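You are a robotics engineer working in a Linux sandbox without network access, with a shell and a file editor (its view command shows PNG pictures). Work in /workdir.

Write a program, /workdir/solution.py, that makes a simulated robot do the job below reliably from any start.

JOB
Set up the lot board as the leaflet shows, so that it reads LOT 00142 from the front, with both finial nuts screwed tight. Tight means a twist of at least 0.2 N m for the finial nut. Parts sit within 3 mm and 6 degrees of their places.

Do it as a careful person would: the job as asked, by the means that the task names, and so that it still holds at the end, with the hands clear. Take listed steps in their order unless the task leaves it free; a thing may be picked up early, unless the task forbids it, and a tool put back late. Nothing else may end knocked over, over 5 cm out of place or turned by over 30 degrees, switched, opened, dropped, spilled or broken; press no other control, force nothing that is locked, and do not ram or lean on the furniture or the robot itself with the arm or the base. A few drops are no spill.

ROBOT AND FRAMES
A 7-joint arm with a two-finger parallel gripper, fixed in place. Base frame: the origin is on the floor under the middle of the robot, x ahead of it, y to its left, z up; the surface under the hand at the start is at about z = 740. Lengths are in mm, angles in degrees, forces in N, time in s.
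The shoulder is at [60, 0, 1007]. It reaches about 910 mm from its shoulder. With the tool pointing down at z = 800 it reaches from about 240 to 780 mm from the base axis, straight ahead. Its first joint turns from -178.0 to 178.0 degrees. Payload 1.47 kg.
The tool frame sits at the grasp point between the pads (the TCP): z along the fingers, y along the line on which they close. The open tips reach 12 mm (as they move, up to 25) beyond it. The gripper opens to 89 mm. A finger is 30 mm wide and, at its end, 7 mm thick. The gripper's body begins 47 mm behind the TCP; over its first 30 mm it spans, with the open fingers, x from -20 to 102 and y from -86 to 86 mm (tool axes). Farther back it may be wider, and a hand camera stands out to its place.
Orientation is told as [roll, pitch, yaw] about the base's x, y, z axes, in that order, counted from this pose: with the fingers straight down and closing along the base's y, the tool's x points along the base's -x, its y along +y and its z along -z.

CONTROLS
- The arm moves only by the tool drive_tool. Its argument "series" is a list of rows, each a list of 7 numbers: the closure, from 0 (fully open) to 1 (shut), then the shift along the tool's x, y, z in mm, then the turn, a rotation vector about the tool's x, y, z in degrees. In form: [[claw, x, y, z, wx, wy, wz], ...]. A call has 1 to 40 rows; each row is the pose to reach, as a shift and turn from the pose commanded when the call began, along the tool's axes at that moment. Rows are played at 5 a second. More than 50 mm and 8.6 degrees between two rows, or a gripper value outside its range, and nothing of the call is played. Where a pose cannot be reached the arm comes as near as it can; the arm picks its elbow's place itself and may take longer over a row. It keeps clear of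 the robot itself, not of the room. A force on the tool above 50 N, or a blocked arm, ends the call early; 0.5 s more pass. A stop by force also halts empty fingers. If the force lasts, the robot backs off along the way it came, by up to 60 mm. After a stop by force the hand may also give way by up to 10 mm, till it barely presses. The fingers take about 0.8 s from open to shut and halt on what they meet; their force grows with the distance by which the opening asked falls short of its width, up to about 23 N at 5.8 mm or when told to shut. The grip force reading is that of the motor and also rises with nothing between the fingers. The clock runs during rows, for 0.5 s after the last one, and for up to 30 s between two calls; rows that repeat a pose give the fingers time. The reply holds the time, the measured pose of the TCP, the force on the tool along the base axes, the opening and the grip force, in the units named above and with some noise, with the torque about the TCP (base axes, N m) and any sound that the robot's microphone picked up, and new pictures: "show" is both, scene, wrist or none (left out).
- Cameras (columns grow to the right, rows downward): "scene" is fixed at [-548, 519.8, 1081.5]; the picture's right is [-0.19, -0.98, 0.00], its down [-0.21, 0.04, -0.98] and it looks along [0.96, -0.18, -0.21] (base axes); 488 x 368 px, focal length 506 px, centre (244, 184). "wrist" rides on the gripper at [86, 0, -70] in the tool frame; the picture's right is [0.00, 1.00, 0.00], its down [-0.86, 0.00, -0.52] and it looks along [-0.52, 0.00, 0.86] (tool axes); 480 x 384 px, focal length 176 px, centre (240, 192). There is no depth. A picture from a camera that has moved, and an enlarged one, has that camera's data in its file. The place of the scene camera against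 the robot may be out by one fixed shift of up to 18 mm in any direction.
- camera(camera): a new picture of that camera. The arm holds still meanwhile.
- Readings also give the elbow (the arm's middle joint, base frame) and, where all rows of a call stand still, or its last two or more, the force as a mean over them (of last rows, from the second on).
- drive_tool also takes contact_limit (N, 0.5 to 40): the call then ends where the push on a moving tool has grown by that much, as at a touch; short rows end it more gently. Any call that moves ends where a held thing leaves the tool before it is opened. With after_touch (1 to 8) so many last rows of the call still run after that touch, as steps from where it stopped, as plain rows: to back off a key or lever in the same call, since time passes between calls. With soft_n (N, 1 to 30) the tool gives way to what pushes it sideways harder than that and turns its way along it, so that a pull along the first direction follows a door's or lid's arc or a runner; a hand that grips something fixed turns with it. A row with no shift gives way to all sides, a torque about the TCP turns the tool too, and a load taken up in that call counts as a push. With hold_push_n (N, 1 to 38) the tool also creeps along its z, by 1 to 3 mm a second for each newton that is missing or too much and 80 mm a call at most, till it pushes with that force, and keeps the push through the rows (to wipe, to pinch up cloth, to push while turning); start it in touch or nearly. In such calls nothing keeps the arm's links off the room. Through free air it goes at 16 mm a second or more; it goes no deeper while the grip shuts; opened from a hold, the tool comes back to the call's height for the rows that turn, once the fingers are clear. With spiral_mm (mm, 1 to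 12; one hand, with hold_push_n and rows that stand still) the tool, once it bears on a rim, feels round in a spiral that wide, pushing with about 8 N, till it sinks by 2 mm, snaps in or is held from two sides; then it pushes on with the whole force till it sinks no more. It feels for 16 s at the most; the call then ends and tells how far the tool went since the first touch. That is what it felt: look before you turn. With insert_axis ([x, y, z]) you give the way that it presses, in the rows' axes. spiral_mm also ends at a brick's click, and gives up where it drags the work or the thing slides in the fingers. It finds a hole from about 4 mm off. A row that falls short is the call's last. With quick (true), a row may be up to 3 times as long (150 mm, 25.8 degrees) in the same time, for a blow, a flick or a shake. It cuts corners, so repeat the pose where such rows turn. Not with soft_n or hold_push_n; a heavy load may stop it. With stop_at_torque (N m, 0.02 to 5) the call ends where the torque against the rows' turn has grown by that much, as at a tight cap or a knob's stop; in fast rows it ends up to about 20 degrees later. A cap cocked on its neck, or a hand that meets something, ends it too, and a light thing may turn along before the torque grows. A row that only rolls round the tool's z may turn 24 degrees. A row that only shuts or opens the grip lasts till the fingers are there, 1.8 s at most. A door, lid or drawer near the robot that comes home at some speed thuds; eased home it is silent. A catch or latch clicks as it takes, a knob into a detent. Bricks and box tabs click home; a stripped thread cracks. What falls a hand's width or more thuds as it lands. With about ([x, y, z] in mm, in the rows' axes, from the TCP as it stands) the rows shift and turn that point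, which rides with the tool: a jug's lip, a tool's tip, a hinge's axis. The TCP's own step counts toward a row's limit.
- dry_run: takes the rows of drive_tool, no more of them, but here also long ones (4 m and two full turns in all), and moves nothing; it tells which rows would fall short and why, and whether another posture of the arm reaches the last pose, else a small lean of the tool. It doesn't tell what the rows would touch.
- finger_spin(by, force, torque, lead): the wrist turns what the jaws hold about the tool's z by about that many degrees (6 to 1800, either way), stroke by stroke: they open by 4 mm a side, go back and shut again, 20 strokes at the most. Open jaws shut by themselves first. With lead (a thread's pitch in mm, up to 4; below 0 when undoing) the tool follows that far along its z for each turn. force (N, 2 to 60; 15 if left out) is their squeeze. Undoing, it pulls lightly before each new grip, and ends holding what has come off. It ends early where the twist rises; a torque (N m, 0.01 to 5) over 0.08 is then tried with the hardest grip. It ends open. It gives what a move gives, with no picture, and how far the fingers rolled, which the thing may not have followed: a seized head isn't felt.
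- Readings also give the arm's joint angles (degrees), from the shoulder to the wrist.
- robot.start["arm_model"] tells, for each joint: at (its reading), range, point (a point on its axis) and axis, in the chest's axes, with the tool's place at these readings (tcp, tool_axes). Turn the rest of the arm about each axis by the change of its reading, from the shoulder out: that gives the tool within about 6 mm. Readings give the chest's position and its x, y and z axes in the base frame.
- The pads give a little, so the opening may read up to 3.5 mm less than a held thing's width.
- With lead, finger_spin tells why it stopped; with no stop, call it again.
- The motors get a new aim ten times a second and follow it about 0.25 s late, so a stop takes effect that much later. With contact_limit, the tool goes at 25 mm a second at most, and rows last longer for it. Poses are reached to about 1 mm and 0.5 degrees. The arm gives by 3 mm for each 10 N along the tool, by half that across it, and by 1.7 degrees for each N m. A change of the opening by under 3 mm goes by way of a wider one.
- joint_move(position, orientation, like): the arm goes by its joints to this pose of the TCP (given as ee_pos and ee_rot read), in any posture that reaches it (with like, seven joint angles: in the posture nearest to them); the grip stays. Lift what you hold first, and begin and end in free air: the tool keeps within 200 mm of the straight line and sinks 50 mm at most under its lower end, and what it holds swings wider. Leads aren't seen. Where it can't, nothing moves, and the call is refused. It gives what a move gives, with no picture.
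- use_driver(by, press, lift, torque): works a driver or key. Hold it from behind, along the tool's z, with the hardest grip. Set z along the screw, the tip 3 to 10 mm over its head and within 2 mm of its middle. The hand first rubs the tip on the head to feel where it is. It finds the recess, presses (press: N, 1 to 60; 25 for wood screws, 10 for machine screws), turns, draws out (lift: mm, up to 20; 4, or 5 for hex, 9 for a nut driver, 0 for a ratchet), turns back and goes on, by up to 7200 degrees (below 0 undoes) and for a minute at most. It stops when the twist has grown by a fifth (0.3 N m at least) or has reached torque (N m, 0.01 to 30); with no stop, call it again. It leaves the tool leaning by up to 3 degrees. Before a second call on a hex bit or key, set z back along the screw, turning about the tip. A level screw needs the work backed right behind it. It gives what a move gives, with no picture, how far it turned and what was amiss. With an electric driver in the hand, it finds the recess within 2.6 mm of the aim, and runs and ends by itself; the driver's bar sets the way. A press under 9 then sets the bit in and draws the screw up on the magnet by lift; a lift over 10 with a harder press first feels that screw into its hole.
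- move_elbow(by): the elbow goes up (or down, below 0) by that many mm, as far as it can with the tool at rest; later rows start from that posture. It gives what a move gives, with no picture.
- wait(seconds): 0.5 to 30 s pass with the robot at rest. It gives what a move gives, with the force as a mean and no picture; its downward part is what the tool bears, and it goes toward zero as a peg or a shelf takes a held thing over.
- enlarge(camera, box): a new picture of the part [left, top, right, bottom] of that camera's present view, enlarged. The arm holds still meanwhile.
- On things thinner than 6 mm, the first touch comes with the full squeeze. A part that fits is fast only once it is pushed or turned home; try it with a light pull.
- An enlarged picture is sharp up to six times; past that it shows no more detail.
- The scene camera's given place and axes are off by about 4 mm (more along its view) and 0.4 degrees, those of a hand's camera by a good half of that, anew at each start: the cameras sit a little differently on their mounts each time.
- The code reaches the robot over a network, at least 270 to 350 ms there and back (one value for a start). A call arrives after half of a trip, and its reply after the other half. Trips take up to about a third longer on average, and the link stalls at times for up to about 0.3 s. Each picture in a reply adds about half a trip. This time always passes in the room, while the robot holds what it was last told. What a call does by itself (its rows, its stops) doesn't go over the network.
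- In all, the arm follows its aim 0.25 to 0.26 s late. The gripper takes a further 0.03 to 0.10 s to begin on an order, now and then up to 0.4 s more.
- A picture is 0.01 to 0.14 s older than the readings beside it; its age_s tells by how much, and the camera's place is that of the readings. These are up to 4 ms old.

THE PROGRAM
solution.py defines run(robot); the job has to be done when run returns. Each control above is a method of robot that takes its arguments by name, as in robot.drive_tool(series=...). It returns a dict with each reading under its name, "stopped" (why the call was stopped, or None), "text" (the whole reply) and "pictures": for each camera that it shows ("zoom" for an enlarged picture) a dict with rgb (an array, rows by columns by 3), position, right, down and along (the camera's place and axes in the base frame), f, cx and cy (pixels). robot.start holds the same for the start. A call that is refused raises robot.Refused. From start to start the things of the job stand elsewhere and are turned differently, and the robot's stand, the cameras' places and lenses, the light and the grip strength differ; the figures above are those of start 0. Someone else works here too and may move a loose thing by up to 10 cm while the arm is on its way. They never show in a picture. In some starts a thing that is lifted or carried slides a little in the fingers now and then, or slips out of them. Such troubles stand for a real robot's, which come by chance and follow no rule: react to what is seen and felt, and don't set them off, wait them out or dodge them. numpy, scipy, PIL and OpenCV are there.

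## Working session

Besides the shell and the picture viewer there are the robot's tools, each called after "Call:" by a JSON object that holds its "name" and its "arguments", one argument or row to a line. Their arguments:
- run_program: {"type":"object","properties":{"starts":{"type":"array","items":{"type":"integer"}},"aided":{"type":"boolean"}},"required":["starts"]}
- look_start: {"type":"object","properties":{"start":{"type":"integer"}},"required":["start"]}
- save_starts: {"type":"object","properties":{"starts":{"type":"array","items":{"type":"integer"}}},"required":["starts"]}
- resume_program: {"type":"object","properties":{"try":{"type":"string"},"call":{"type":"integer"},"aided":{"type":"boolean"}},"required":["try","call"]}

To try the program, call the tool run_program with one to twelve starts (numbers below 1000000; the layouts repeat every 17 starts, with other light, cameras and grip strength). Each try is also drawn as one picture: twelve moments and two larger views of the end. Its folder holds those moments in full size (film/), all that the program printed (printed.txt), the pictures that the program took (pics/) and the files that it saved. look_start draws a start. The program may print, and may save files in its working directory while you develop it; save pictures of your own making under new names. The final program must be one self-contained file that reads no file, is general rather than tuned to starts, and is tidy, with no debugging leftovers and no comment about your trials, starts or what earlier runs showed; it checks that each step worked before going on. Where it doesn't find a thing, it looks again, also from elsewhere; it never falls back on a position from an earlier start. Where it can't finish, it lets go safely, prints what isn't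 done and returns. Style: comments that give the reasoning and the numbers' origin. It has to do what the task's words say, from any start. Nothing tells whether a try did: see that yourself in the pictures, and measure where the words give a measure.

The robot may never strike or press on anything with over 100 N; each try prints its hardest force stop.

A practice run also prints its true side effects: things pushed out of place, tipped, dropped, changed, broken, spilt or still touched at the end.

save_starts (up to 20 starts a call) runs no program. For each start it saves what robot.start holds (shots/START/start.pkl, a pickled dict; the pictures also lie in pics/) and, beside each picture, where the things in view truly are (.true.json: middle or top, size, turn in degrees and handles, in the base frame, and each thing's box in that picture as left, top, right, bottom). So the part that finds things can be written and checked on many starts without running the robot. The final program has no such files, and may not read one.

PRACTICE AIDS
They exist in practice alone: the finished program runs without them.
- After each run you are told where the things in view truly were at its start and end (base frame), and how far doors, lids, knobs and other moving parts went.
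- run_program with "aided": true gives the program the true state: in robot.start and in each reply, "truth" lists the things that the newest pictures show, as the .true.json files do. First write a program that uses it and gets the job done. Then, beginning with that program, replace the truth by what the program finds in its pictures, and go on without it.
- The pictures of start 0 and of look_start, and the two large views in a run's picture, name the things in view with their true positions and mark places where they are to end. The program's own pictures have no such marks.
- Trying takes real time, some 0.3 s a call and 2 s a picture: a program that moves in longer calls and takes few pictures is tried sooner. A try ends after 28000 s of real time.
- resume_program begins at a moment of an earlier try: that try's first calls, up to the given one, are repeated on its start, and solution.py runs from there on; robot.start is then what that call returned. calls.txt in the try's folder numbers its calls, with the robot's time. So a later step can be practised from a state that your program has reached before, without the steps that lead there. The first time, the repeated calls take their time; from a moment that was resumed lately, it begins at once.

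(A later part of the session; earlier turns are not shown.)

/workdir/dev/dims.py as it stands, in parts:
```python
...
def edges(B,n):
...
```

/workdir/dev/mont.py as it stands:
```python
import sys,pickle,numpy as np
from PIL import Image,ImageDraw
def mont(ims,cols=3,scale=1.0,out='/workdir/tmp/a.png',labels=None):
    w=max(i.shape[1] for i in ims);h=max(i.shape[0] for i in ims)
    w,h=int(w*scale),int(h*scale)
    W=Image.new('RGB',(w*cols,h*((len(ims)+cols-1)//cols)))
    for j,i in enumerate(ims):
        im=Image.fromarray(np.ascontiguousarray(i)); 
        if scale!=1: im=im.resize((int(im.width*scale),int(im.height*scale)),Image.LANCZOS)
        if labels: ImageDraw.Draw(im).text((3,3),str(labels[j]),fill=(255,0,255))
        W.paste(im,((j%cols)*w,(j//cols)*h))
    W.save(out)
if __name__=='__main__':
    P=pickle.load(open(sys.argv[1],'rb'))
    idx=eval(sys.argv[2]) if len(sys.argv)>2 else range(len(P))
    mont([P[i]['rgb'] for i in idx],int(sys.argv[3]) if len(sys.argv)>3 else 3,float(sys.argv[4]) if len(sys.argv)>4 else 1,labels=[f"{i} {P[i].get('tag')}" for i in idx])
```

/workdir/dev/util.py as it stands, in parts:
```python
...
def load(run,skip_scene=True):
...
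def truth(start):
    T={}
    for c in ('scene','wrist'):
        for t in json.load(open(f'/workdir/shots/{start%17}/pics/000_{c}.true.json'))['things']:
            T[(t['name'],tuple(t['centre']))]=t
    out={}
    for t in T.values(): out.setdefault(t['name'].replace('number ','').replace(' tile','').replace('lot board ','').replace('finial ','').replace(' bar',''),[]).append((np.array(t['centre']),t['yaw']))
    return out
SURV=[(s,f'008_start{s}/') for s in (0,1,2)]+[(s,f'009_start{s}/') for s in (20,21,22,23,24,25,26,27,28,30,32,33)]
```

```bash
cd /workdir
cd dev; cat > p1_see.py <<'EOF'
"""Sets up the lot board: tiles 0 0 1 4 2, the header bar, then both finial nuts.

Everything is found with the wrist camera: colour templates give a rough place, and
fitting a thing's edges gives the exact one. Lengths are in mm, angles in degrees.
A pose is a 4 x 4 matrix. A thing's own frame has its origin in the middle of its
foot, x along it (to the right as one reads it), z up, and its front towards -y.
"""
import cv2
import numpy as np
from scipy.optimize import least_squares
from scipy.spatial.transform import Rotation

# ---------------------------------------------------------------- the job's parts
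NUMBER = "00142"
TABLE = 740.0                    # height of the table, as the task gives it

# Sizes measured on the parts.
TILE_W, TILE_T, TILE_H = 40.0, 6.0, 72.0
HOLDER_PITCH, HOLDER_FLOOR, HOLDER_TOP = 56.0, 6.0, 24.0
SLOT_PITCH, SLOT_FLOOR, SLOT_MOUTH = 50.0, 24.0, 72.0
STUD_X, POST_TOP, STUD_TOP = 142.0, 98.0, 139.0
BAR_L, BAR_T, BAR_H = 312.0, 22.0, 28.0
NUT_D, NUT_H = 26.0, 34.0
SHEET_W, SHEET_H, SHEET_LEAN = 420.0, 297.0, 27.0   # the leaflet: A3, leaning back

# The leaflet gives each digit a colour. These are the hues in the plane of
# log(red/green) and log(green/blue), seen from the table's colour. 0 is white.
TILE_HUES = {"1": 84, "2": 53, "4": 153, "7": -127, "9": -38}


# ---------------------------------------------------------------- geometry
def pose(xyz=(0, 0, 0), yaw=0.0, pitch=0.0, roll=0.0):
    T = np.eye(4)
    T[:3, :3] = Rotation.from_euler("xyz", [roll, pitch, yaw], degrees=True).as_matrix()
    T[:3, 3] = xyz
    return T


def shift(x=0.0, y=0.0, z=0.0):
    return pose((x, y, z))


def nudge(six):
    """The pose made by three shifts and a rotation vector."""
    T = np.eye(4)
    T[:3, :3] = Rotation.from_rotvec(six[3:], degrees=True).as_matrix()
    T[:3, 3] = six[:3]
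    return T


def six_of(T):
    return np.r_[T[:3, 3], Rotation.from_matrix(T[:3, :3]).as_rotvec(degrees=True)]


def inv(T):
    return np.linalg.inv(T)


def apply(T, points):
    return np.asarray(points, float) @ T[:3, :3].T + T[:3, 3]


def wrap(angle):
    return (angle + 180.0) % 360.0 - 180.0


def yaw_of(T):
    """Taken from the y axis, which stays level when a hand or a part leans."""
    return np.degrees(np.arctan2(-T[0, 1], T[1, 1]))


def gap(A, B):
    return np.linalg.norm(A[:3, 3] - B[:3, 3])


def lattice(xs, ys, zs):
    return np.stack(np.meshgrid(xs, ys, zs, indexing="ij"), -1).reshape(-1, 3).astype(float)


def box(x, y, z):
    """Low and high corner; a single number stands for the range from -n to n."""
    return np.array([(-v, v) if np.isscalar(v) else sorted(v) for v in (x, y, z)], float).T


def hidden(points, boxes, eye):
    """Which points have one of the boxes between them and the eye."""
    ray = eye - points
    ray[np.abs(ray) < 1e-6] = 1e-6
    out = np.zeros(len(points), bool)
    for low, high in boxes:
        a, b = (low + 0.05 - points) / ray, (high - 0.05 - points) / ray
        enter, leave = np.minimum(a, b).max(1), np.maximum(a, b).min(1)
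        out |= (leave > enter) & (leave > 0) & (enter < 1)
    return out


class Shape:
    """Boxes, upright rods (x, y, radius, z0, z1), level rings and balls (x, y, z, radius)."""

    def __init__(self, boxes=(), rods=(), rings=(), balls=(), spacing=4.0):
        self.boxes, self.rods, self.rings, self.balls = boxes, rods, rings, balls
        self.points, self.tangents = [np.zeros((0, 3))], [np.zeros((0, 3))]
        for low, high in boxes:
            for axis in range(3):
                count = max(2, round((high[axis] - low[axis]) / spacing))
                along = low[axis] + (np.arange(count) + 0.5) / count * (high[axis] - low[axis])
                edge = lattice(*[along if k == axis else (low[k], high[k]) for k in range(3)])
                self.points.append(edge)
                self.tangents.append(np.tile(np.eye(3)[axis], (len(edge), 1)))

    def outline(self, eye):
        """The points on edges that show from the eye, and each edge's direction."""
        points, tangents = list(self.points), list(self.tangents)
        turn = np.radians(np.arange(0, 360, 10))[:, None]
        ex, ey, ez = np.eye(3)
        circles = [(np.array([x, y, z]), r, ex, ey) for x, y, z, r in self.rings]
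        for *centre, r in self.balls:
            view = eye - centre
            sine = r / np.linalg.norm(view)
            view = view * sine / r
            u = np.cross(view, ey) / np.linalg.norm(np.cross(view, ey))
            circles.append((centre + view * r * sine, r * np.sqrt(1 - sine ** 2), u, np.cross(view, u)))
        for centre, r, u, v in circles:
            points.append(centre + r * (np.cos(turn) * u + np.sin(turn) * v))
            tangents.append(np.cos(turn) * v - np.sin(turn) * u)
        for x, y, r, z0, z1 in self.rods:
            side = np.cross(eye - (x, y, 0), ez)
            for sign in (-1, 1):
                points.append(lattice([x], [y], np.linspace(z0, z1, 10))
                              + sign * r * side / max(np.linalg.norm(side), 1e-6))
                tangents.append(np.tile(ez, (10, 1)))
        points, tangents = np.vstack(points), np.vstack(tangents)
        seen = ~hidden(points, self.boxes, eye)
        ray = (eye - points) / np.linalg.norm(eye - points, axis=1, keepdims=True)
        for *centre, r in self.balls:
            ahead = ((centre - points) * ray).sum(1)
            miss = np.linalg.norm(centre - points - ahead[:, None] * ray, axis=1)
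            seen &= (ahead < 0) | (miss > r - 0.1)
        for x, y, r, z0, z1 in self.rods:
            probe = points + ray
            seen &= ((np.hypot(probe[:, 0] - x, probe[:, 1] - y) > r - 0.05)
                     | (probe[:, 2] > z1) | (probe[:, 2] < z0 - 2))
        return points[seen], tangents[seen]


def tile_box(x=0.0, z=0.0):
    return box((x - TILE_W / 2, x + TILE_W / 2), TILE_T / 2, (z, z + TILE_H))


def slot_x(slot):
    return (slot - 2) * SLOT_PITCH


def frame_shape(tiles=0, bar=False):
    """The frame with its first tiles in, and with the header bar on."""
    boxes = [box(165, 48, (0, 15)), box(156, 18.5, (15, SLOT_FLOOR)),
             box(131, (3.6, 8.3), (SLOT_FLOOR, SLOT_MOUTH))]
    for x in (-STUD_X, STUD_X):
        boxes.append(box((x - 10.7, x + 10.7), 10.7, (SLOT_FLOOR, POST_TOP)))
    for x in slot_x(np.arange(6) - 0.5):        # the brass strips flare forward at the top
        boxes.append(box((x - 8, x + 8), (-6.5, -3.5), (SLOT_FLOOR, 66)))
        boxes.append(box((x - 8, x + 8), (-8.5, -5.5), (SLOT_MOUTH - 1, SLOT_MOUTH)))
    boxes += [tile_box(slot_x(slot), SLOT_FLOOR) for slot in range(tiles)]
    if bar:
        boxes.append(box(BAR_L / 2, BAR_T / 2, (POST_TOP, POST_TOP + BAR_H)))
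    rods = [(x, 0, 4, POST_TOP + 3 + BAR_H * bar, STUD_TOP - 2) for x in (-STUD_X, STUD_X)]
    return Shape(boxes, rods)


def holder_length(places):
    return places * HOLDER_PITCH + 8


def holder_shape(places, tile_xs=()):
    half = holder_length(places) / 2
    boxes = [box(half, 25, (0, HOLDER_FLOOR))]
    boxes += [box(half, (side * 3.5, side * 16), (HOLDER_FLOOR, HOLDER_TOP)) for side in (-1, 1)]
    return Shape(boxes + [tile_box(x, HOLDER_FLOOR) for x in tile_xs])


TILE = Shape([tile_box()], spacing=1.5)
BAR = Shape([box(BAR_L / 2, BAR_T / 2, (0, BAR_H))],
            rings=[(x, 0, BAR_H, 5) for x in (-STUD_X, STUD_X)])
NUT = Shape(rods=[(0, 0, 12.9, 1, 14)], rings=[(0, 0, 0, 12.9), (0, 0, 15, 12.9)],
            balls=[(0, 0, 23, 11)])
SHEET = Shape([box(SHEET_W / 2, (0, 1), (0, SHEET_H))], spacing=8.0)


def tip_reach(opening):
    """How far the fingertips lie beyond the TCP: 24.5 mm when near shut, 12 when open."""
    return np.interp(opening, [30, 50, 70, 89], [24.5, 23, 19, 12])


def hand_boxes(opening):
    """Fingers, knuckles and palm in the tool frame, as far as the camera sees them."""
    tip, half = tip_reach(opening), opening / 2
    boxes = [box(40, 75, (-120, -47))]
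    for side in (-1, 1):
        boxes.append(box(17, (side * (half - 0.5), side * (half + 11)), (-50, tip + 1.5)))
        boxes.append(box(22, (side * (half + 1), side * (half + 24)), (-50, tip - 28)))
        boxes.append(box(22, (side * 12, side * (half + 55)), (-60, tip - 52)))
    return boxes


# ---------------------------------------------------------------- pictures
def ramp(value, zero, one):
    return np.clip((value - zero) / (one - zero), 0, 1)


# How much a colour (brightness, red over green, green over blue, each as a logarithm
# and less the table's) looks like a material. Each ramp lies between the values
# measured on that material and on the one most like it.
MATERIALS = {
    "table": lambda l, a, b: ramp(np.hypot(a, b), 0.09, 0.05),
    "dark wood": lambda l, a, b: (ramp(a, 0.05, 0.11) * ramp(b, 0.2, 0.13) * ramp(b, -0.2, -0.13)),
    "light wood": lambda l, a, b: (ramp(a, 0.07, 0.12) * ramp(b, 0.11, 0.18) * ramp(b, 0.45, 0.35)),
    "brass": lambda l, a, b: ramp(b, 0.28, 0.42) * ramp(a, -0.1, 0.0) * ramp(a, 0.38, 0.28),
    "paper": lambda l, a, b: (ramp(b, -0.02, -0.06) * ramp(l, -0.45, -0.25)
                              * ramp(np.hypot(a, b), 0.3, 0.22) * ramp(a, 0.06, 0.02)),
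}


def tile_colour(digit):
    if digit == "0":
        return MATERIALS["paper"]

    def likeness(l, a, b):
        off = np.abs(wrap(np.degrees(np.arctan2(b, a)) - TILE_HUES[digit]))
        least = 0.38 if digit in "12" else 0.22     # the woods share these two hues, but paler
        return ramp(off, 19, 12) * ramp(np.hypot(a, b), least - 0.05, least + 0.05)
    return likeness


MATERIALS.update({digit: tile_colour(digit) for digit in ["0", *TILE_HUES]})


class Optics:
    """What is learnt about this camera: its error on the mount and the table's tint in it."""

    def __init__(self):
        self.mount = np.zeros(6)
        self.tint = None


class View:
    """One wrist picture, with the hand's pose and opening at that time."""

    def __init__(self, picture, tool, opening, optics):
        self.tool, self.opening, self.optics = tool, opening, optics
        self.f, self.centre = picture["f"], np.array([picture["cx"], picture["cy"]])
        self.given = np.eye(4)
        self.given[:3] = np.column_stack([picture[k] for k in ("right", "down", "along", "position")])
        logs = np.log(cv2.GaussianBlur(picture["rgb"].astype(np.float32), (0, 0), 0.7) + 8)
        self.colour = np.dstack([logs.mean(2), logs[..., 0] - logs[..., 1], logs[..., 1] - logs[..., 2]])
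        self.size = np.array(self.colour.shape[1::-1])

    def camera(self, mount=None):
        return self.given @ nudge(self.optics.mount if mount is None else mount)

    def eye(self):
        return self.camera()[:3, 3]

    def project(self, points, mount=None):
        """Pixels and depths."""
        local = apply(inv(self.camera(mount)), points)
        return self.centre + self.f * local[:, :2] / np.maximum(local[:, 2:], 1.0), local[:, 2]

    def shows(self, points, margin=2):
        """Which points lie in the picture and not behind the hand."""
        pixels, depth = self.project(points)
        seen = (depth > 20) & (pixels > margin).all(1) & (pixels < self.size - margin).all(1)
        to_tool = inv(self.tool)
        seen[seen] = ~hidden(apply(to_tool, points[seen]), hand_boxes(self.opening),
                             apply(to_tool, self.eye()))
        return seen

    def sample(self, pixels):
        """Colours at a 2-D array of pixel positions (a pixel's middle is at .5)."""
        pixels = (pixels - 0.5).astype(np.float32)
        return cv2.remap(self.colour, pixels[..., 0], pixels[..., 1], cv2.INTER_LINEAR,
                         borderMode=cv2.BORDER_REPLICATE)

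    def colours(self, points):
        """Colours at these points less the table's, whose brightness varies by picture."""
        thin = self.colour[::4, ::4].reshape(-1, 3)
        table = np.linalg.norm(thin[:, 1:] - self.optics.tint[1:], axis=1) < 0.04
        level = np.median(thin[table, 0]) if table.mean() > 0.03 else self.optics.tint[0]
        pixels = self.project(points)[0]
        padded = np.resize(pixels, (len(pixels) // 1000 + 1, 1000, 2))   # remap wants a sheet
        return self.sample(padded).reshape(-1, 3)[:len(pixels)] - [level, *self.optics.tint[1:]]


def table_tint(colours):
    """The commonest tan among these colours; floor, walls and paper are all greyer."""
    tan = colours[(colours[:, 2] > 0.08) & (colours[:, 2] < 0.45) & (colours[:, 0] > 4.2)]
    if len(tan) < 20:
        return np.median(colours, 0)
    tint = np.percentile(tan, [50, 70], axis=0)[[0, 0, 1], [0, 1, 2]]
    for _ in range(6):
        distance = np.linalg.norm(tan[:, 1:] - tint[1:], axis=1)
        tint = np.median(tan[distance <= max(0.035, distance.min())], 0)
    return tint


def likeness(views, points, *materials):
    """For each material how much each point looks like it, over the views; NaN if unseen."""
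    total, count = np.zeros((len(materials), len(points))), np.zeros(len(points))
    for view in views:
        seen = view.shows(points)
        if seen.any():
            colours = view.colours(points[seen]).T
            total[:, seen] += [MATERIALS[name](*colours) for name in materials]
            count += seen
    return total / np.where(count > 0, count, np.nan)


def share(views, points, material):
    """The share of the points seen that look like the material; 0 if few are seen."""
    values = likeness(views, points, material)[0]
    return np.nanmean(values) if np.isfinite(values).mean() > 0.25 else 0.0


# ---------------------------------------------------------------- exact places: edges
def find_edges(view, shape, T, reach):
    """For each outline point in view, the nearest clear edge within reach (mm) across it."""
    points, tangents = shape.outline(apply(inv(T), view.eye()))
    world = apply(T, points)
    pixels, depth = view.project(world)
    along = view.project(apply(T, points + tangents))[0] - pixels
    length = np.linalg.norm(along, axis=1)
    keep = view.shows(world, margin=4) & (length * depth / view.f > 0.25)    # not seen end on
    if not keep.any():
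        return None
    points, pixels, scale = points[keep], pixels[keep], depth[keep] / view.f
    along = along[keep] / length[keep, None]
    across = along[:, ::-1] * [-1, 1]
    radius = np.clip(reach / scale, 2, 40)[:, None]
    steps = np.arange(-np.ceil(radius.max()) - 1.5, np.ceil(radius.max()) + 1.6, 0.5)
    line = pixels[:, None] + across[:, None] * steps[:, None]
    profile = np.mean([view.sample(line + k * along[:, None]) for k in (-1.5, 0, 1.5)], 0)
    # Shadows change only the brightness, so a change of colour counts for more.
    slope = np.linalg.norm((profile[:, 2:] - profile[:, :-2]) * [1, 2, 2], axis=2)
    before, here, after = slope[:, :-2], slope[:, 1:-1], slope[:, 2:]
    steps = steps[2:-2]
    peak = (here >= before) & (here > after) & (here > 0.035) & (np.abs(steps) <= radius)
    score = peak * np.minimum(here, 0.25) * np.exp(-(steps / radius) ** 2)
    pick = np.arange(len(score)), score.argmax(1)
    bend = np.minimum(before[pick] - 2 * here[pick] + after[pick], -1e-6)
    offset = steps[pick[1]] + 0.25 * (before[pick] - after[pick]) / bend
    found = score[pick] > 0
    target = pixels + across * offset[:, None]
    return dict(view=view, count=len(points), points=points[found], target=target[found],
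                across=across[found], scale=scale[found])


ON_TABLE, UPRIGHT, IN_FINGERS = (0, 1, 5), (0, 1), (0, 1, 2, 4)     # free parts of a nudge


def fit(views, shape, T, free=ON_TABLE, reaches=(5, 3, 2, 1), calibrate=False):
    """Moves the pose until the shape's edges lie on the pictures' edges.

    Returns the pose and the share of the outline that has an edge right on it. With
    calibrate, the camera's error on its mount is solved for as well.
    """
    optics, free, support = views[0].optics, list(free), 0.0
    for reach in reaches:
        matches = [m for m in (find_edges(view, shape, T, reach) for view in views) if m]
        if sum(len(m["points"]) for m in matches) < 12:
            return T, 0.0

        def unpack(x):
            step = np.zeros(6)
            step[free] = x[:len(free)]
            return T @ nudge(step), optics.mount + (x[len(free):] if calibrate else 0)

        def misses(x):
            moved, mount = unpack(x)
            out = [((m["view"].project(apply(moved, m["points"]), mount)[0] - m["target"])
                    * m["across"]).sum(1) * m["scale"] for m in matches]
            # Weak pulls keep what the pictures don't fix; the mount is good to
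            # some 3 mm and 0.3 degrees.
            return np.concatenate(out + [0.05 * x, mount * [0.1, 0.1, 0.1, 1, 1, 1] * calibrate])

        solved = least_squares(misses, np.zeros(len(free) + 6 * calibrate), loss="cauchy",
                               f_scale=reach / 4, max_nfev=15)
        T, optics.mount = unpack(solved.x)
        scale = np.concatenate([m["scale"] for m in matches])
        close = np.abs(solved.fun[:len(scale)]) < np.maximum(0.6, 0.8 * scale)
        support = close.sum() / sum(m["count"] for m in matches)
    return T, support


# ---------------------------------------------------------------- rough places: colour
CELL = 3.0      # mm; a quarter of the narrowest band that a template tests


class Plan:
    """A square of the table as seen from above."""

    def __init__(self, views, middle, half):
        self.views = views
        self.axis = np.arange(-half, half + 1, CELL)
        self.cells = lattice(middle[0] + self.axis, middle[1] + self.axis, [TABLE])
        self.taken = np.zeros(len(self.cells), bool)

    def maps(self, height, *materials):
        values = np.nan_to_num(likeness(self.views, self.cells + [0, 0, height], *materials))
        values[:, self.taken] = 0
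        return values.reshape(len(materials), len(self.axis), -1).astype(np.float32)

    def take(self, T, x, y):
        """Leaves a rectangle that is already explained out of later searches."""
        low, high = box(x, y, 1e3)
        local = apply(inv(T), self.cells)
        self.taken |= ((local > low) & (local < high)).all(1)

    def match(self, terms, size, yaws, count=3):
        """The best few places as (score, pose).

        A term is (map, region, weight): the map's mean over the region, which is a
        test of a thing's own x and y.
        """
        ticks = np.arange(-np.ceil(size / CELL), np.ceil(size / CELL) + 1) * CELL
        cells = lattice(ticks, ticks, [0])
        best = np.full(terms[0][0].shape, -np.inf)
        best_yaw = np.zeros_like(best)
        for yaw in yaws:
            x, y, _ = apply(pose(yaw=-yaw), cells).T
            score = 0
            for values, region, weight in terms:
                kernel = region(x, y).reshape(len(ticks), -1).astype(np.float32)
                score = score + weight * cv2.filter2D(values, -1, kernel / kernel.sum(),
                                                      borderType=cv2.BORDER_CONSTANT)
            best_yaw[score > best] = yaw
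            best = np.maximum(best, score)
        best, found = best.ravel(), []
        for _ in range(count):
            k = best.argmax()
            found.append((best[k], pose(self.cells[k], best_yaw.flat[k])))
            best[np.linalg.norm(self.cells - self.cells[k], axis=1) < max(25, size / 5)] = -np.inf
        return found

    def match_slab(self, values, length, width, count=3):
        """An oblong of one material with none of it at its sides or ends.

        The bands start 9 mm out, as side faces show there when seen at a slant.
        """
        a, b = length / 2, width / 2
        terms = [(values, lambda x, y: (abs(x) < a) & (abs(y) < b), 1.0),
                 (values, lambda x, y: (abs(x) < a) & (abs(abs(y) - b - 15) < 6), -0.7),
                 (values, lambda x, y: (abs(abs(x) - a - 12) < 9) & (abs(y) < b), -0.3)]
        return self.match(terms, np.hypot(a + 22, b + 22), np.arange(0, 180, 2.5), count)


ROUGH = (9, 6, 4, 3, 2)     # edge reaches from a template's place, which is good to some 8 mm
ABOUT_TURN = pose(yaw=180)


def best_fit(views, shape, candidates, least_score, free=ON_TABLE):
    """Of the template matches, the one whose edges fit best; None if none does."""
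    fits = [(*fit(views, shape, T, free, ROUGH), score) for score, T in candidates
            if score > least_score]
    fits = [(support + score, T) for T, support, score in fits if support > 0.3]
    return max(fits, key=lambda pair: pair[0])[1] if fits else None


def find_frame(plan, shape):
    """The frame's pose. Its front is the side that has the brass strips."""
    T = best_fit(plan.views, shape, plan.match_slab(plan.maps(10, "dark wood")[0], 330, 96), 0.45)
    if T is None:
        return None
    return max((fit(plan.views, shape, T @ turn, reaches=(3, 2))[0] for turn in (np.eye(4), ABOUT_TURN)),
               key=lambda T: front_brass(plan.views, T))


def front_brass(views, T):
    tops = lattice(np.add.outer(slot_x(np.arange(6) - 0.5), [-4, 0, 4]).ravel(), [-7], [SLOT_MOUTH])
    return share(views, apply(T, tops), "brass")


def find_leaflet(plan):
    """The pose of the sheet's lower edge, where paper meets table over 420 mm."""
    paper, table = plan.maps(0, "paper", "table")
    half = SHEET_W / 2
    terms = [(paper, lambda x, y: (abs(x) < half) & (abs(y - 9) < 9), 1.0),
             (paper, lambda x, y: (abs(x) < half) & (abs(y + 9) < 9), -1.0),
             (paper, lambda x, y: (abs(abs(x) - half - 20) < 15) & (abs(y - 9) < 9), -0.5),
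             (plan.maps(0, "dark wood")[0], lambda x, y: (abs(x) < half) & (abs(y - 80) < 40), 1.0)]
    score, T = plan.match(terms, half + 40, np.arange(0, 360, 3), 1)[0]
    return T if score > 0.45 else None


def find_bar(plan):
    """The header bar's pose, which end is which not yet known."""
    wood = plan.maps(BAR_H / 2, "dark wood")[0]
    return best_fit(plan.views, BAR, plan.match_slab(wood, BAR_L, BAR_T), 0.4)


def find_nuts(plan):
    """Brass dots with table around them, which the frame's and the leaflet's brass lacks."""
    brass, table = plan.maps(NUT_H / 2, "brass", "table")
    terms = [(brass, lambda x, y: np.hypot(x, y) < 11, 1.0),
             (table, lambda x, y: abs(np.hypot(x, y) - 27) < 5, 0.6),
             (brass, lambda x, y: abs(np.hypot(x, y) - 27) < 5, -1.0)]
    return [T for score, T in plan.match(terms, 33, [0], 4) if score > 0.85]


def read_tiles(views, T, places):
    """The tiles that stand in a holder, as (digit, x), told by the colour of their tops."""
    half = holder_length(places) / 2
    xs = np.arange(-half, half + 1)
    digits = ["0", *TILE_HUES]
    tops = apply(T, lattice(xs, [0], [HOLDER_FLOOR + TILE_H - 1.5]))
    window = np.r_[np.full(6, -0.5), np.ones(41), np.full(6, -0.5)] / 41
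    scores = np.array([np.convolve(row, window, "same")
                       for row in np.nan_to_num(likeness(views, tops, *digits))])
    tiles = []
    while scores.max() > 0.45:
        row, k = np.unravel_index(scores.argmax(), scores.shape)
        tiles.append((digits[row], xs[k]))
        scores[:, np.abs(xs - xs[k]) < TILE_W] = 0
    return sorted(tiles, key=lambda tile: tile[1])


def find_holders(plan):
    """The holders as (pose, places, tiles); the set has one for three tiles and one for four."""
    wood = plan.maps(HOLDER_TOP / 2, "light wood", *TILE_HUES)
    wood = np.minimum(wood[0] + 0.5 * wood[1:].sum(0), 1)       # tiles hide part of the wood
    candidates = [(score, T, places) for places in (3, 4)
                  for score, T in plan.match_slab(wood, holder_length(places), 44)]
    holders = []
    for score, T, places in sorted(candidates, key=lambda c: -c[0]):
        if score > 0.35 and all(gap(T, other[0]) > 70 for other in holders):
            T, support = fit(plan.views, holder_shape(places), T, reaches=ROUGH)
            tiles = read_tiles(plan.views, T, places)
            if tiles:
                T, support = fit(plan.views, holder_shape(places, [x for _, x in tiles]), T,
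                                 reaches=(3, 2))
                holders.append((T, places, read_tiles(plan.views, T, places)))
    return holders

EOF
cat >> util.py <<'EOF'
def views_of(S,pics,optics=None,opening=89):
    optics=optics or S.Optics()
    MOUNT=np.eye(4); MOUNT[:3]=np.c_[[0,1,0],[-.8563,0,-.5166],[-.5166,0,.8563],[86,0,-70]]
    V=[]
    for c in pics:
        v=S.View(c,np.eye(4),opening,optics); v.tool=v.given@np.linalg.inv(MOUNT); v.rgb=c['rgb']; V.append(v)
    return V
def draw(S,v,items):
    im=(255*(v.rgb/255.)**.8).astype(np.uint8)
    for shape,T in items:
        P,_=shape.outline(S.apply(S.inv(T),v.eye())); W=S.apply(T,P); W=W[v.shows(W)]
        for u,w in v.project(W)[0]: im[int(w),int(u)]=(0,255,255); im[int(w)-1,int(u)]=(0,0,255)
    return im
EOF
cat > t1.py <<'EOF'
from util import *
import p1_see as S, time, sys
def err(T,o,sym=360):
    return np.round([*(T[:2,3]-o[0][:2]),(S.yaw_of(T)-o[1]+sym/2)%sym-sym/2],1).tolist()
for s,run in SURV:
    t0=time.time();T=truth(s);V=views_of(S,load(run)[1:])
    V[0].optics.tint=S.table_tint(np.vstack([v.colour[::4,::4].reshape(-1,3) for v in V]))
    az=np.radians(-18 if s%17 in(6,8) else 45)
    plan=S.Plan(V,(400*np.cos(az),400*np.sin(az)),560)
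    F=S.find_frame(plan,S.frame_shape())
    print(s,V[0].optics.tint.round(2),'F',F is not None and (err(F,T['frame'][0]),round(S.front_brass(V,F),2),round(S.front_brass(V,F@S.ABOUT_TURN),2)),end=' ')
    plan.take(F,165,48)
    Lf=S.find_leaflet(plan)
    print('L',Lf is not None and ('leaflet' in T and err(Lf@S.shift(y=96),T['leaflet'][0]) or 'ok'),end=' ')
    if Lf is not None: plan.take(Lf,215,(5,400))
    B=S.find_bar(plan); print('B',B is not None and err(B,T['header'][0],180),end=' ')
    N=S.find_nuts(plan); print('N',[round(min(np.linalg.norm(n[:2,3]-o[0][:2]) for o in T['nut']),1).item() for n in N],end=' ')
    for H,pl,tiles in S.find_holders(plan):
        print(pl,[(d,int(x)) for d,x in tiles],err(H,T['four' if pl==3 else 'two'][0],180)[2],end=' ')
    print(round(time.time()-t0,1))
EOF
python3 t1.py
```

```text
0 [5.03 0.16 0.26] F ([-0.3, 0.9, -0.4], np.float64(0.92), np.float64(0.0)) L [2.1, -0.8, 1.0] B [0.1, -0.2, 0.1] N [1.8, 2.2] 4 [('0', -85), ('9', -27), ('2', 28), ('1', 84)] -0.2 3 [('7', -68), ('0', 3), ('4', 58)] 0.3 11.8
1 [4.9  0.12 0.23] F ([-4.0, -3.0, -0.1], np.float64(0.62), np.float64(0.0)) L [-6.3, 0.7, 0.0] B [-3.4, -1.8, 0.5] N [4.2, 4.7] 4 [('0', -81), ('9', -25), ('2', 29), ('1', 84)] -3.8 3 [('7', -59), ('0', -2), ('4', 51)] -0.0 12.2
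2 [4.87 0.13 0.19] F ([-2.5, -1.6, -0.1], np.float64(0.77), np.float64(0.0)) L ok B [3.7, -5.9, 0.4] N [2.4, 3.8, 89.4] 4 [('0', -82), ('9', -28), ('2', 28), ('1', 83)] 0.2 11.2
20 [4.97 0.12 0.23] F ([-0.2, 2.2, 0.1], np.float64(0.69), np.float64(0.0)) L ok B [-1.2, 2.0, 0.1] N [1.8, 2.2] 4 [('0', -86), ('9', -29), ('2', 28), ('1', 82)] 0.7 3 [('7', -57), ('0', -3), ('4', 52)] 0.7 11.8
21 [5.17 0.15 0.19] F ([-1.9, -0.3, 0.6], np.float64(0.72), np.float64(0.0)) L [-0.3, -1.3, 1.0] B [-1.2, -0.6, -0.0] N [4.2, 1.6] 4 [('0', -81), ('9', -29), ('2', 24), ('1', 81)] -0.2 3 [('7', -56), ('0', 1), ('4', 56)] 0.6 11.0
22 [5.01 0.16 0.26] F ([0.3, 0.9, -0.0], np.float64(0.46), np.float64(0.01)) L ok B [-0.3, 1.1, -0.3] N [3.8, 3.8, 147.1] 4 [('0', -83), ('9', -25), ('2', 29), ('1', 85)] -0.7 3 [('7', -56), ('0', 0), ('4', 54)] 2.9 10.9
23 [4.89 0.07 0.18] F ([-2.4, 0.6, -0.3], np.float64(0.61), np.float64(0.04)) L [-3.6, -0.6, 0.0] B [-1.3, 0.3, 0.4] N [4.3, 2.6] 4 [('0', -80), ('9', -26), ('2', 29), ('1', 83)] -3.2 10.6
24 [4.99 0.15 0.26] F ([-1.8, -0.6, -0.2], np.float64(0.44), np.float64(0.01)) L ok B [-1.8, -0.6, 0.2] N [0.9, 2.2, 106.9] 4 [('0', -83), ('9', -27), ('2', 26), ('1', 83)] 0.5 3 [('7', -58), ('0', -3), ('4', 51)] -0.2 12.0
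25 [5.11 0.09 0.16] F ([1.5, 1.0, -0.1], np.float64(0.93), np.float64(0.0)) L [3.7, -0.9, 1.0] B [2.0, 1.6, 0.5] N [2.8, 1.5] 4 [('0', -77), ('9', -29), ('2', 29), ('1', 82)] -0.0 11.7
26 [4.81 0.12 0.26] F ([3.2, -0.9, 0.1], np.float64(0.95), np.float64(0.0)) L ok B [3.0, -1.8, 0.2] N [2.8, 3.7, 211.2] 4 [('0', -81), ('9', -27), ('2', 28), ('1', 82)] -1.4 3 [('7', -55), ('0', 2), ('4', 57)] -0.5 12.0
27 [4.91 0.14 0.25] F ([-1.9, -2.8, -0.2], np.float64(0.67), np.float64(0.04)) L ok B [-1.2, -4.2, 0.4] N [9.3, 4.5, 179.2] 4 [('0', -82), ('9', -27), ('2', 29), ('1', 85)] -0.2 3 [('7', -56), ('0', 2), ('4', 51)] 0.1 12.1
28 [4.99 0.1  0.23] F ([-0.0, 4.3, -0.2], np.float64(0.82), np.float64(0.0)) L ok B [-1.8, 2.5, -0.3] N [3.7, 4.4, 210.1] 4 [('0', -82), ('9', -27), ('2', 29), ('1', 86)] -0.3 3 [('7', -57), ('0', -1), ('4', 48)] 5.5 11.8
30 [4.94 0.13 0.19] F ([1.4, -0.6, 0.4], np.float64(0.41), np.float64(0.0)) L [1.7, 0.7, 1.0] B [1.6, -1.0, 0.3] N [2.8, 5.0, 153.3, 195.1] 4 [('0', -78), ('9', -25), ('2', 30), ('1', 85)] -2.0 10.4
32 [5.01 0.1  0.21] F ([2.8, -2.8, 0.1], np.float64(0.96), np.float64(0.0)) L ok B [4.1, -3.2, 0.1] N [2.8, 5.0, 179.4] 4 [('0', -82), ('9', -28), ('2', 25), ('1', 81)] -0.5 11.7
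33 [5.02 0.13 0.27] F ([1.0, 0.4, 0.1], np.float64(0.64), np.float64(0.0)) L ok B [0.1, 0.5, -0.2] N [0.9, 1.4] 4 [('0', -86), ('9', -29), ('2', 28), ('1', 84)] 0.2 3 [('7', -55), ('0', 1)] -0.9 12.2
```

```bash
cd /workdir/dev; cat > t2.py <<'EOF'
from util import *
import p1_see as S, time, sys
ims=[]
for s,run in SURV:
    if s not in (2,23,25,28,30,32): continue
    T=truth(s);V=views_of(S,load(run)[1:])
    V[0].optics.tint=S.table_tint(np.vstack([v.colour[::4,::4].reshape(-1,3) for v in V]))
    az=np.radians(-18 if s%17 in(6,8) else 45)
    plan=S.Plan(V,(400*np.cos(az),400*np.sin(az)),450)
    m=plan.maps(12,'light wood','brass','dark wood')
    ims.append((np.dstack(m)*255).astype(np.uint8))
    wood = plan.maps(12, "light wood", *S.TILE_HUES);wood = np.minimum(wood[0] + 0.5 * wood[1:].sum(0), 1)
    print(s,[(p,round(float(sc),2),t[:2,3].round().tolist()) for p in(3,4) for sc,t in plan.match_slab(wood,S.holder_length(p),44)],T['four'][0][0])
mont(ims,3,1.4)
EOF
python3 t2.py
```

```text
2 [(3, 0.71, [535.0, 130.0]), (3, 0.61, [517.0, 148.0]), (3, 0.59, [577.0, 94.0]), (4, 0.73, [556.0, 112.0]), (4, 0.6, [535.0, 133.0]), (4, 0.5, [577.0, 91.0])] [178. 567. 782.]
23 [(3, 0.6, [515.0, -445.0]), (3, 0.56, [494.0, -490.0]), (3, 0.5, [524.0, -421.0]), (4, 0.69, [503.0, -469.0]), (4, 0.52, [515.0, -442.0]), (4, 0.47, [491.0, -496.0])] [442. 216. 782.]
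25 [(3, 0.73, [494.0, -418.0]), (3, 0.65, [515.0, -472.0]), (3, 0.61, [485.0, -394.0]), (4, 0.78, [506.0, -445.0]), (4, 0.62, [494.0, -418.0]), (4, 0.56, [518.0, -472.0])] [464. 243. 782.]
28 [(3, 0.66, [88.0, 664.0]), (3, 0.63, [574.0, 244.0]), (3, 0.56, [619.0, 205.0]), (4, 0.69, [595.0, 226.0]), (4, 0.54, [91.0, 661.0]), (4, 0.53, [571.0, 244.0])] [ 45. 690. 782.]
30 [(3, 0.61, [661.0, 31.0]), (3, 0.57, [685.0, -20.0]), (3, 0.52, [649.0, 55.0]), (4, 0.69, [673.0, 4.0]), (4, 0.54, [661.0, 31.0]), (4, 0.49, [685.0, -23.0])] [223. 579. 782.]
32 [(3, 0.68, [637.0, 61.0]), (3, 0.61, [619.0, 79.0]), (3, 0.6, [670.0, 37.0]), (4, 0.71, [652.0, 49.0]), (4, 0.58, [631.0, 70.0]), (4, 0.49, [676.0, 31.0])] [129. 507. 782.]
```

View /workdir/tmp/a.png

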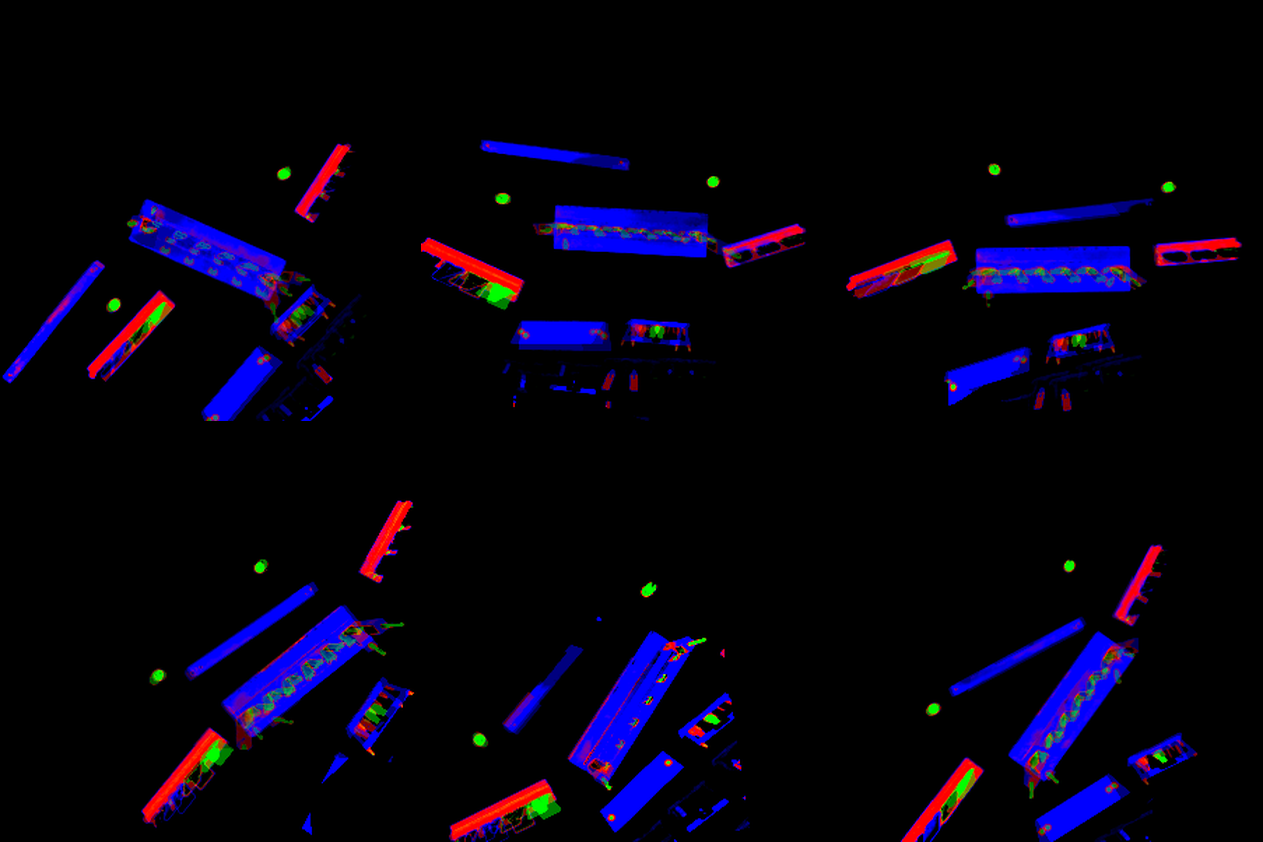

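```bash
cd /workdir/dev; python3 - <<'EOF'
s=open('p1_see.py').read()
a=s.index("def find_holders")
s=s[:a]+'''def fit_holder(views, T, places):
    """A holder's pose and tiles from a rough place; the tiles hide its far side and so bias that."""
    usual = holder_shape(places, (np.arange(places) - (places - 1) / 2) * HOLDER_PITCH)
    starts = [T @ pose((0, y, 0), yaw) for y in (-7, 0, 7) for yaw in (-2, 2)]
    T = max((fit(views, usual, start, reaches=(6, 4, 2)) for start in starts), key=lambda f: f[1])[0]
    return T, read_tiles(views, T, places)


def find_holders(plan, count=2):
    """The holders as (pose, places, tiles); the set has one for three tiles and one for four."""
    holders = []
    for _ in range(count):
        wood = plan.maps(HOLDER_TOP / 2, "light wood", *TILE_HUES)
        wood = np.minimum(wood[0] + 0.5 * wood[1:].sum(0), 1)       # tiles hide part of the wood
        # The short template also fits inside the long holder, so length earns a bonus.
        score, T, places = max(((*plan.match_slab(wood, holder_length(places), 44, 1)[0], places)
                                for places in (3, 4)), key=lambda c: c[0] + 0.04 * c[2])
        if score > 0.35:
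            T, tiles = fit_holder(plan.views, T, places)
            plan.take(T, holder_length(places) / 2 + 10, 35)
            holders.append((T, places, tiles))
    return holders

'''
s=s.replace('''    return [T for score, T in plan.match(terms, 33, [0], 4) if score > 0.85]''','''    fits = [(*fit(plan.views, NUT, T, UPRIGHT, (6, 4, 2)),score) for score, T in plan.match(terms, 33, [0], 4)
            if score > 0.85]
    print([(round(float(a),2),round(float(b),2)) for _,a,b in fits],end=' ')
    return [T for T, support,_ in fits]''')
open('p1_see.py','w').write(s)
s=open('t1.py').read()
s=s.replace("print(s,V[0].optics.tint.round(2),'F',F is not None and (err(F,T['frame'][0]),round(S.front_brass(V,F),2),round(S.front_brass(V,F@S.ABOUT_TURN),2)),end=' ')","print(s,end=' ')")
s=s.replace("print('L',Lf is not None and ('leaflet' in T and err(Lf@S.shift(y=96),T['leaflet'][0]) or 'ok'),end=' ')","")
s=s.replace("B=S.find_bar(plan); print('B',B is not None and err(B,T['header'][0],180),end=' ')","")
open('t1b.py','w').write(s)
EOF
python3 t1b.py; python3 -c "
from util import *
mont([p['rgb'] for p in load('009_start30/')[1:]],scale=.8)"
```

```text
0 [(0.43, 1.49), (0.39, 1.49)] N [3.0, 2.3] 4 [('0', -85), ('9', -28), ('2', 28), ('1', 84)] -0.2 3 [('7', -68), ('0', 2), ('4', 58)] 0.3 13.2
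1 [(0.5, 1.54), (0.54, 1.53)] N [5.2, 4.7] 4 [('0', -84), ('9', -28), ('2', 27), ('1', 83)] -0.3 3 [('7', -56), ('0', 0), ('4', 56)] 0.1 13.1
2 [(0.51, 1.55), (0.47, 1.52), (0.44, 0.95)] N [2.9, 3.8, 93.3] 4 [('0', -83), ('9', -28), ('2', 28), ('1', 83)] 0.3 3 [('7', -56), ('0', 0), ('4', 55)] -0.2 13.6
20 [(0.57, 1.53), (0.61, 1.49)] N [1.0, 2.4] 4 [('0', -86), ('9', -29), ('2', 28), ('1', 83)] 0.7 3 [('7', -56), ('0', 1), ('4', 55)] -0.4 13.8
21 [(0.54, 1.57), (0.56, 1.5)] N [2.0, 2.6] 4 [('0', -80), ('9', -23), ('2', 25), ('1', 82)] -0.3 3 [('7', -56), ('0', 1), ('4', 57)] -0.2 14.5
22 [(0.46, 1.46), (0.44, 1.45), (0.49, 0.93)] N [2.5, 2.3, 148.0] 4 [('0', -83), ('9', -28), ('2', 28), ('1', 84)] -0.6 3 [('7', -56), ('0', 0), ('4', 56)] -0.1 15.1
23 [(0.44, 1.53), (0.5, 1.52)] N [4.4, 1.0] 4 [('0', -84), ('9', -28), ('2', 29), ('1', 83)] -0.1 3 [('7', -56), ('0', 0), ('4', 56)] -0.6 14.3
24 [(0.61, 1.5), (0.65, 1.49), (0.46, 0.95)] N [0.9, 0.6, 108.1] 4 [('0', -83), ('9', -27), ('2', 26), ('1', 84)] 0.5 3 [('7', -56), ('0', 1), ('4', 55)] 0.0 14.4
25 [(0.53, 1.46), (0.43, 1.43)] N [0.9, 2.5] 4 [('0', -77), ('9', -30), ('2', 29), ('1', 82)] 0.0 3 [('7', -56), ('0', 1), ('4', 56)] -0.0 14.9
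26 [(0.59, 1.55), (0.46, 1.54), (0.44, 0.86)] N [2.6, 3.4, 210.0] 4 [('0', -84), ('9', -28), ('2', 29), ('1', 84)] 0.0 3 [('7', -56), ('0', 1), ('4', 56)] -0.5 15.3
27 [(0.43, 1.54), (0.53, 1.53), (0.45, 0.96)] N [8.4, 3.8, 179.0] 4 [('0', -83), ('9', -28), ('2', 28), ('1', 84)] -0.1 3 [('7', -55), ('0', 0), ('4', 50)] 0.0 14.1
28 [(0.52, 1.52), (0.46, 1.5), (0.51, 0.85)] N [3.9, 2.7, 209.3] 4 [('0', -83), ('9', -27), ('2', 29), ('1', 85)] 0.0 3 [('7', -57), ('0', 1), ('4', 58)] 0.0 14.3
30 [(0.66, 1.55), (0.51, 1.49), (0.28, 0.86), (0.42, 0.85)] N [2.3, 5.4, 148.6, 194.7] 4 [('0', -84), ('9', -28), ('2', 28), ('1', 85)] 0.6 13.1
32 [(0.42, 1.52), (0.32, 1.49), (0.47, 0.91)] N [1.9, 4.9, 180.5] 4 [('0', -82), ('9', -28), ('2', 25), ('1', 82)] -0.4 3 [('7', -56), ('0', 0), ('4', 56)] -0.0 14.3
33 [(0.46, 1.54), (0.42, 1.53)] N [1.5, 1.1] 4 [('0', -86), ('9', -29), ('2', 28), ('1', 85)] 0.2 3 [('7', -56), ('0', 2)] -0.9 14.0
```

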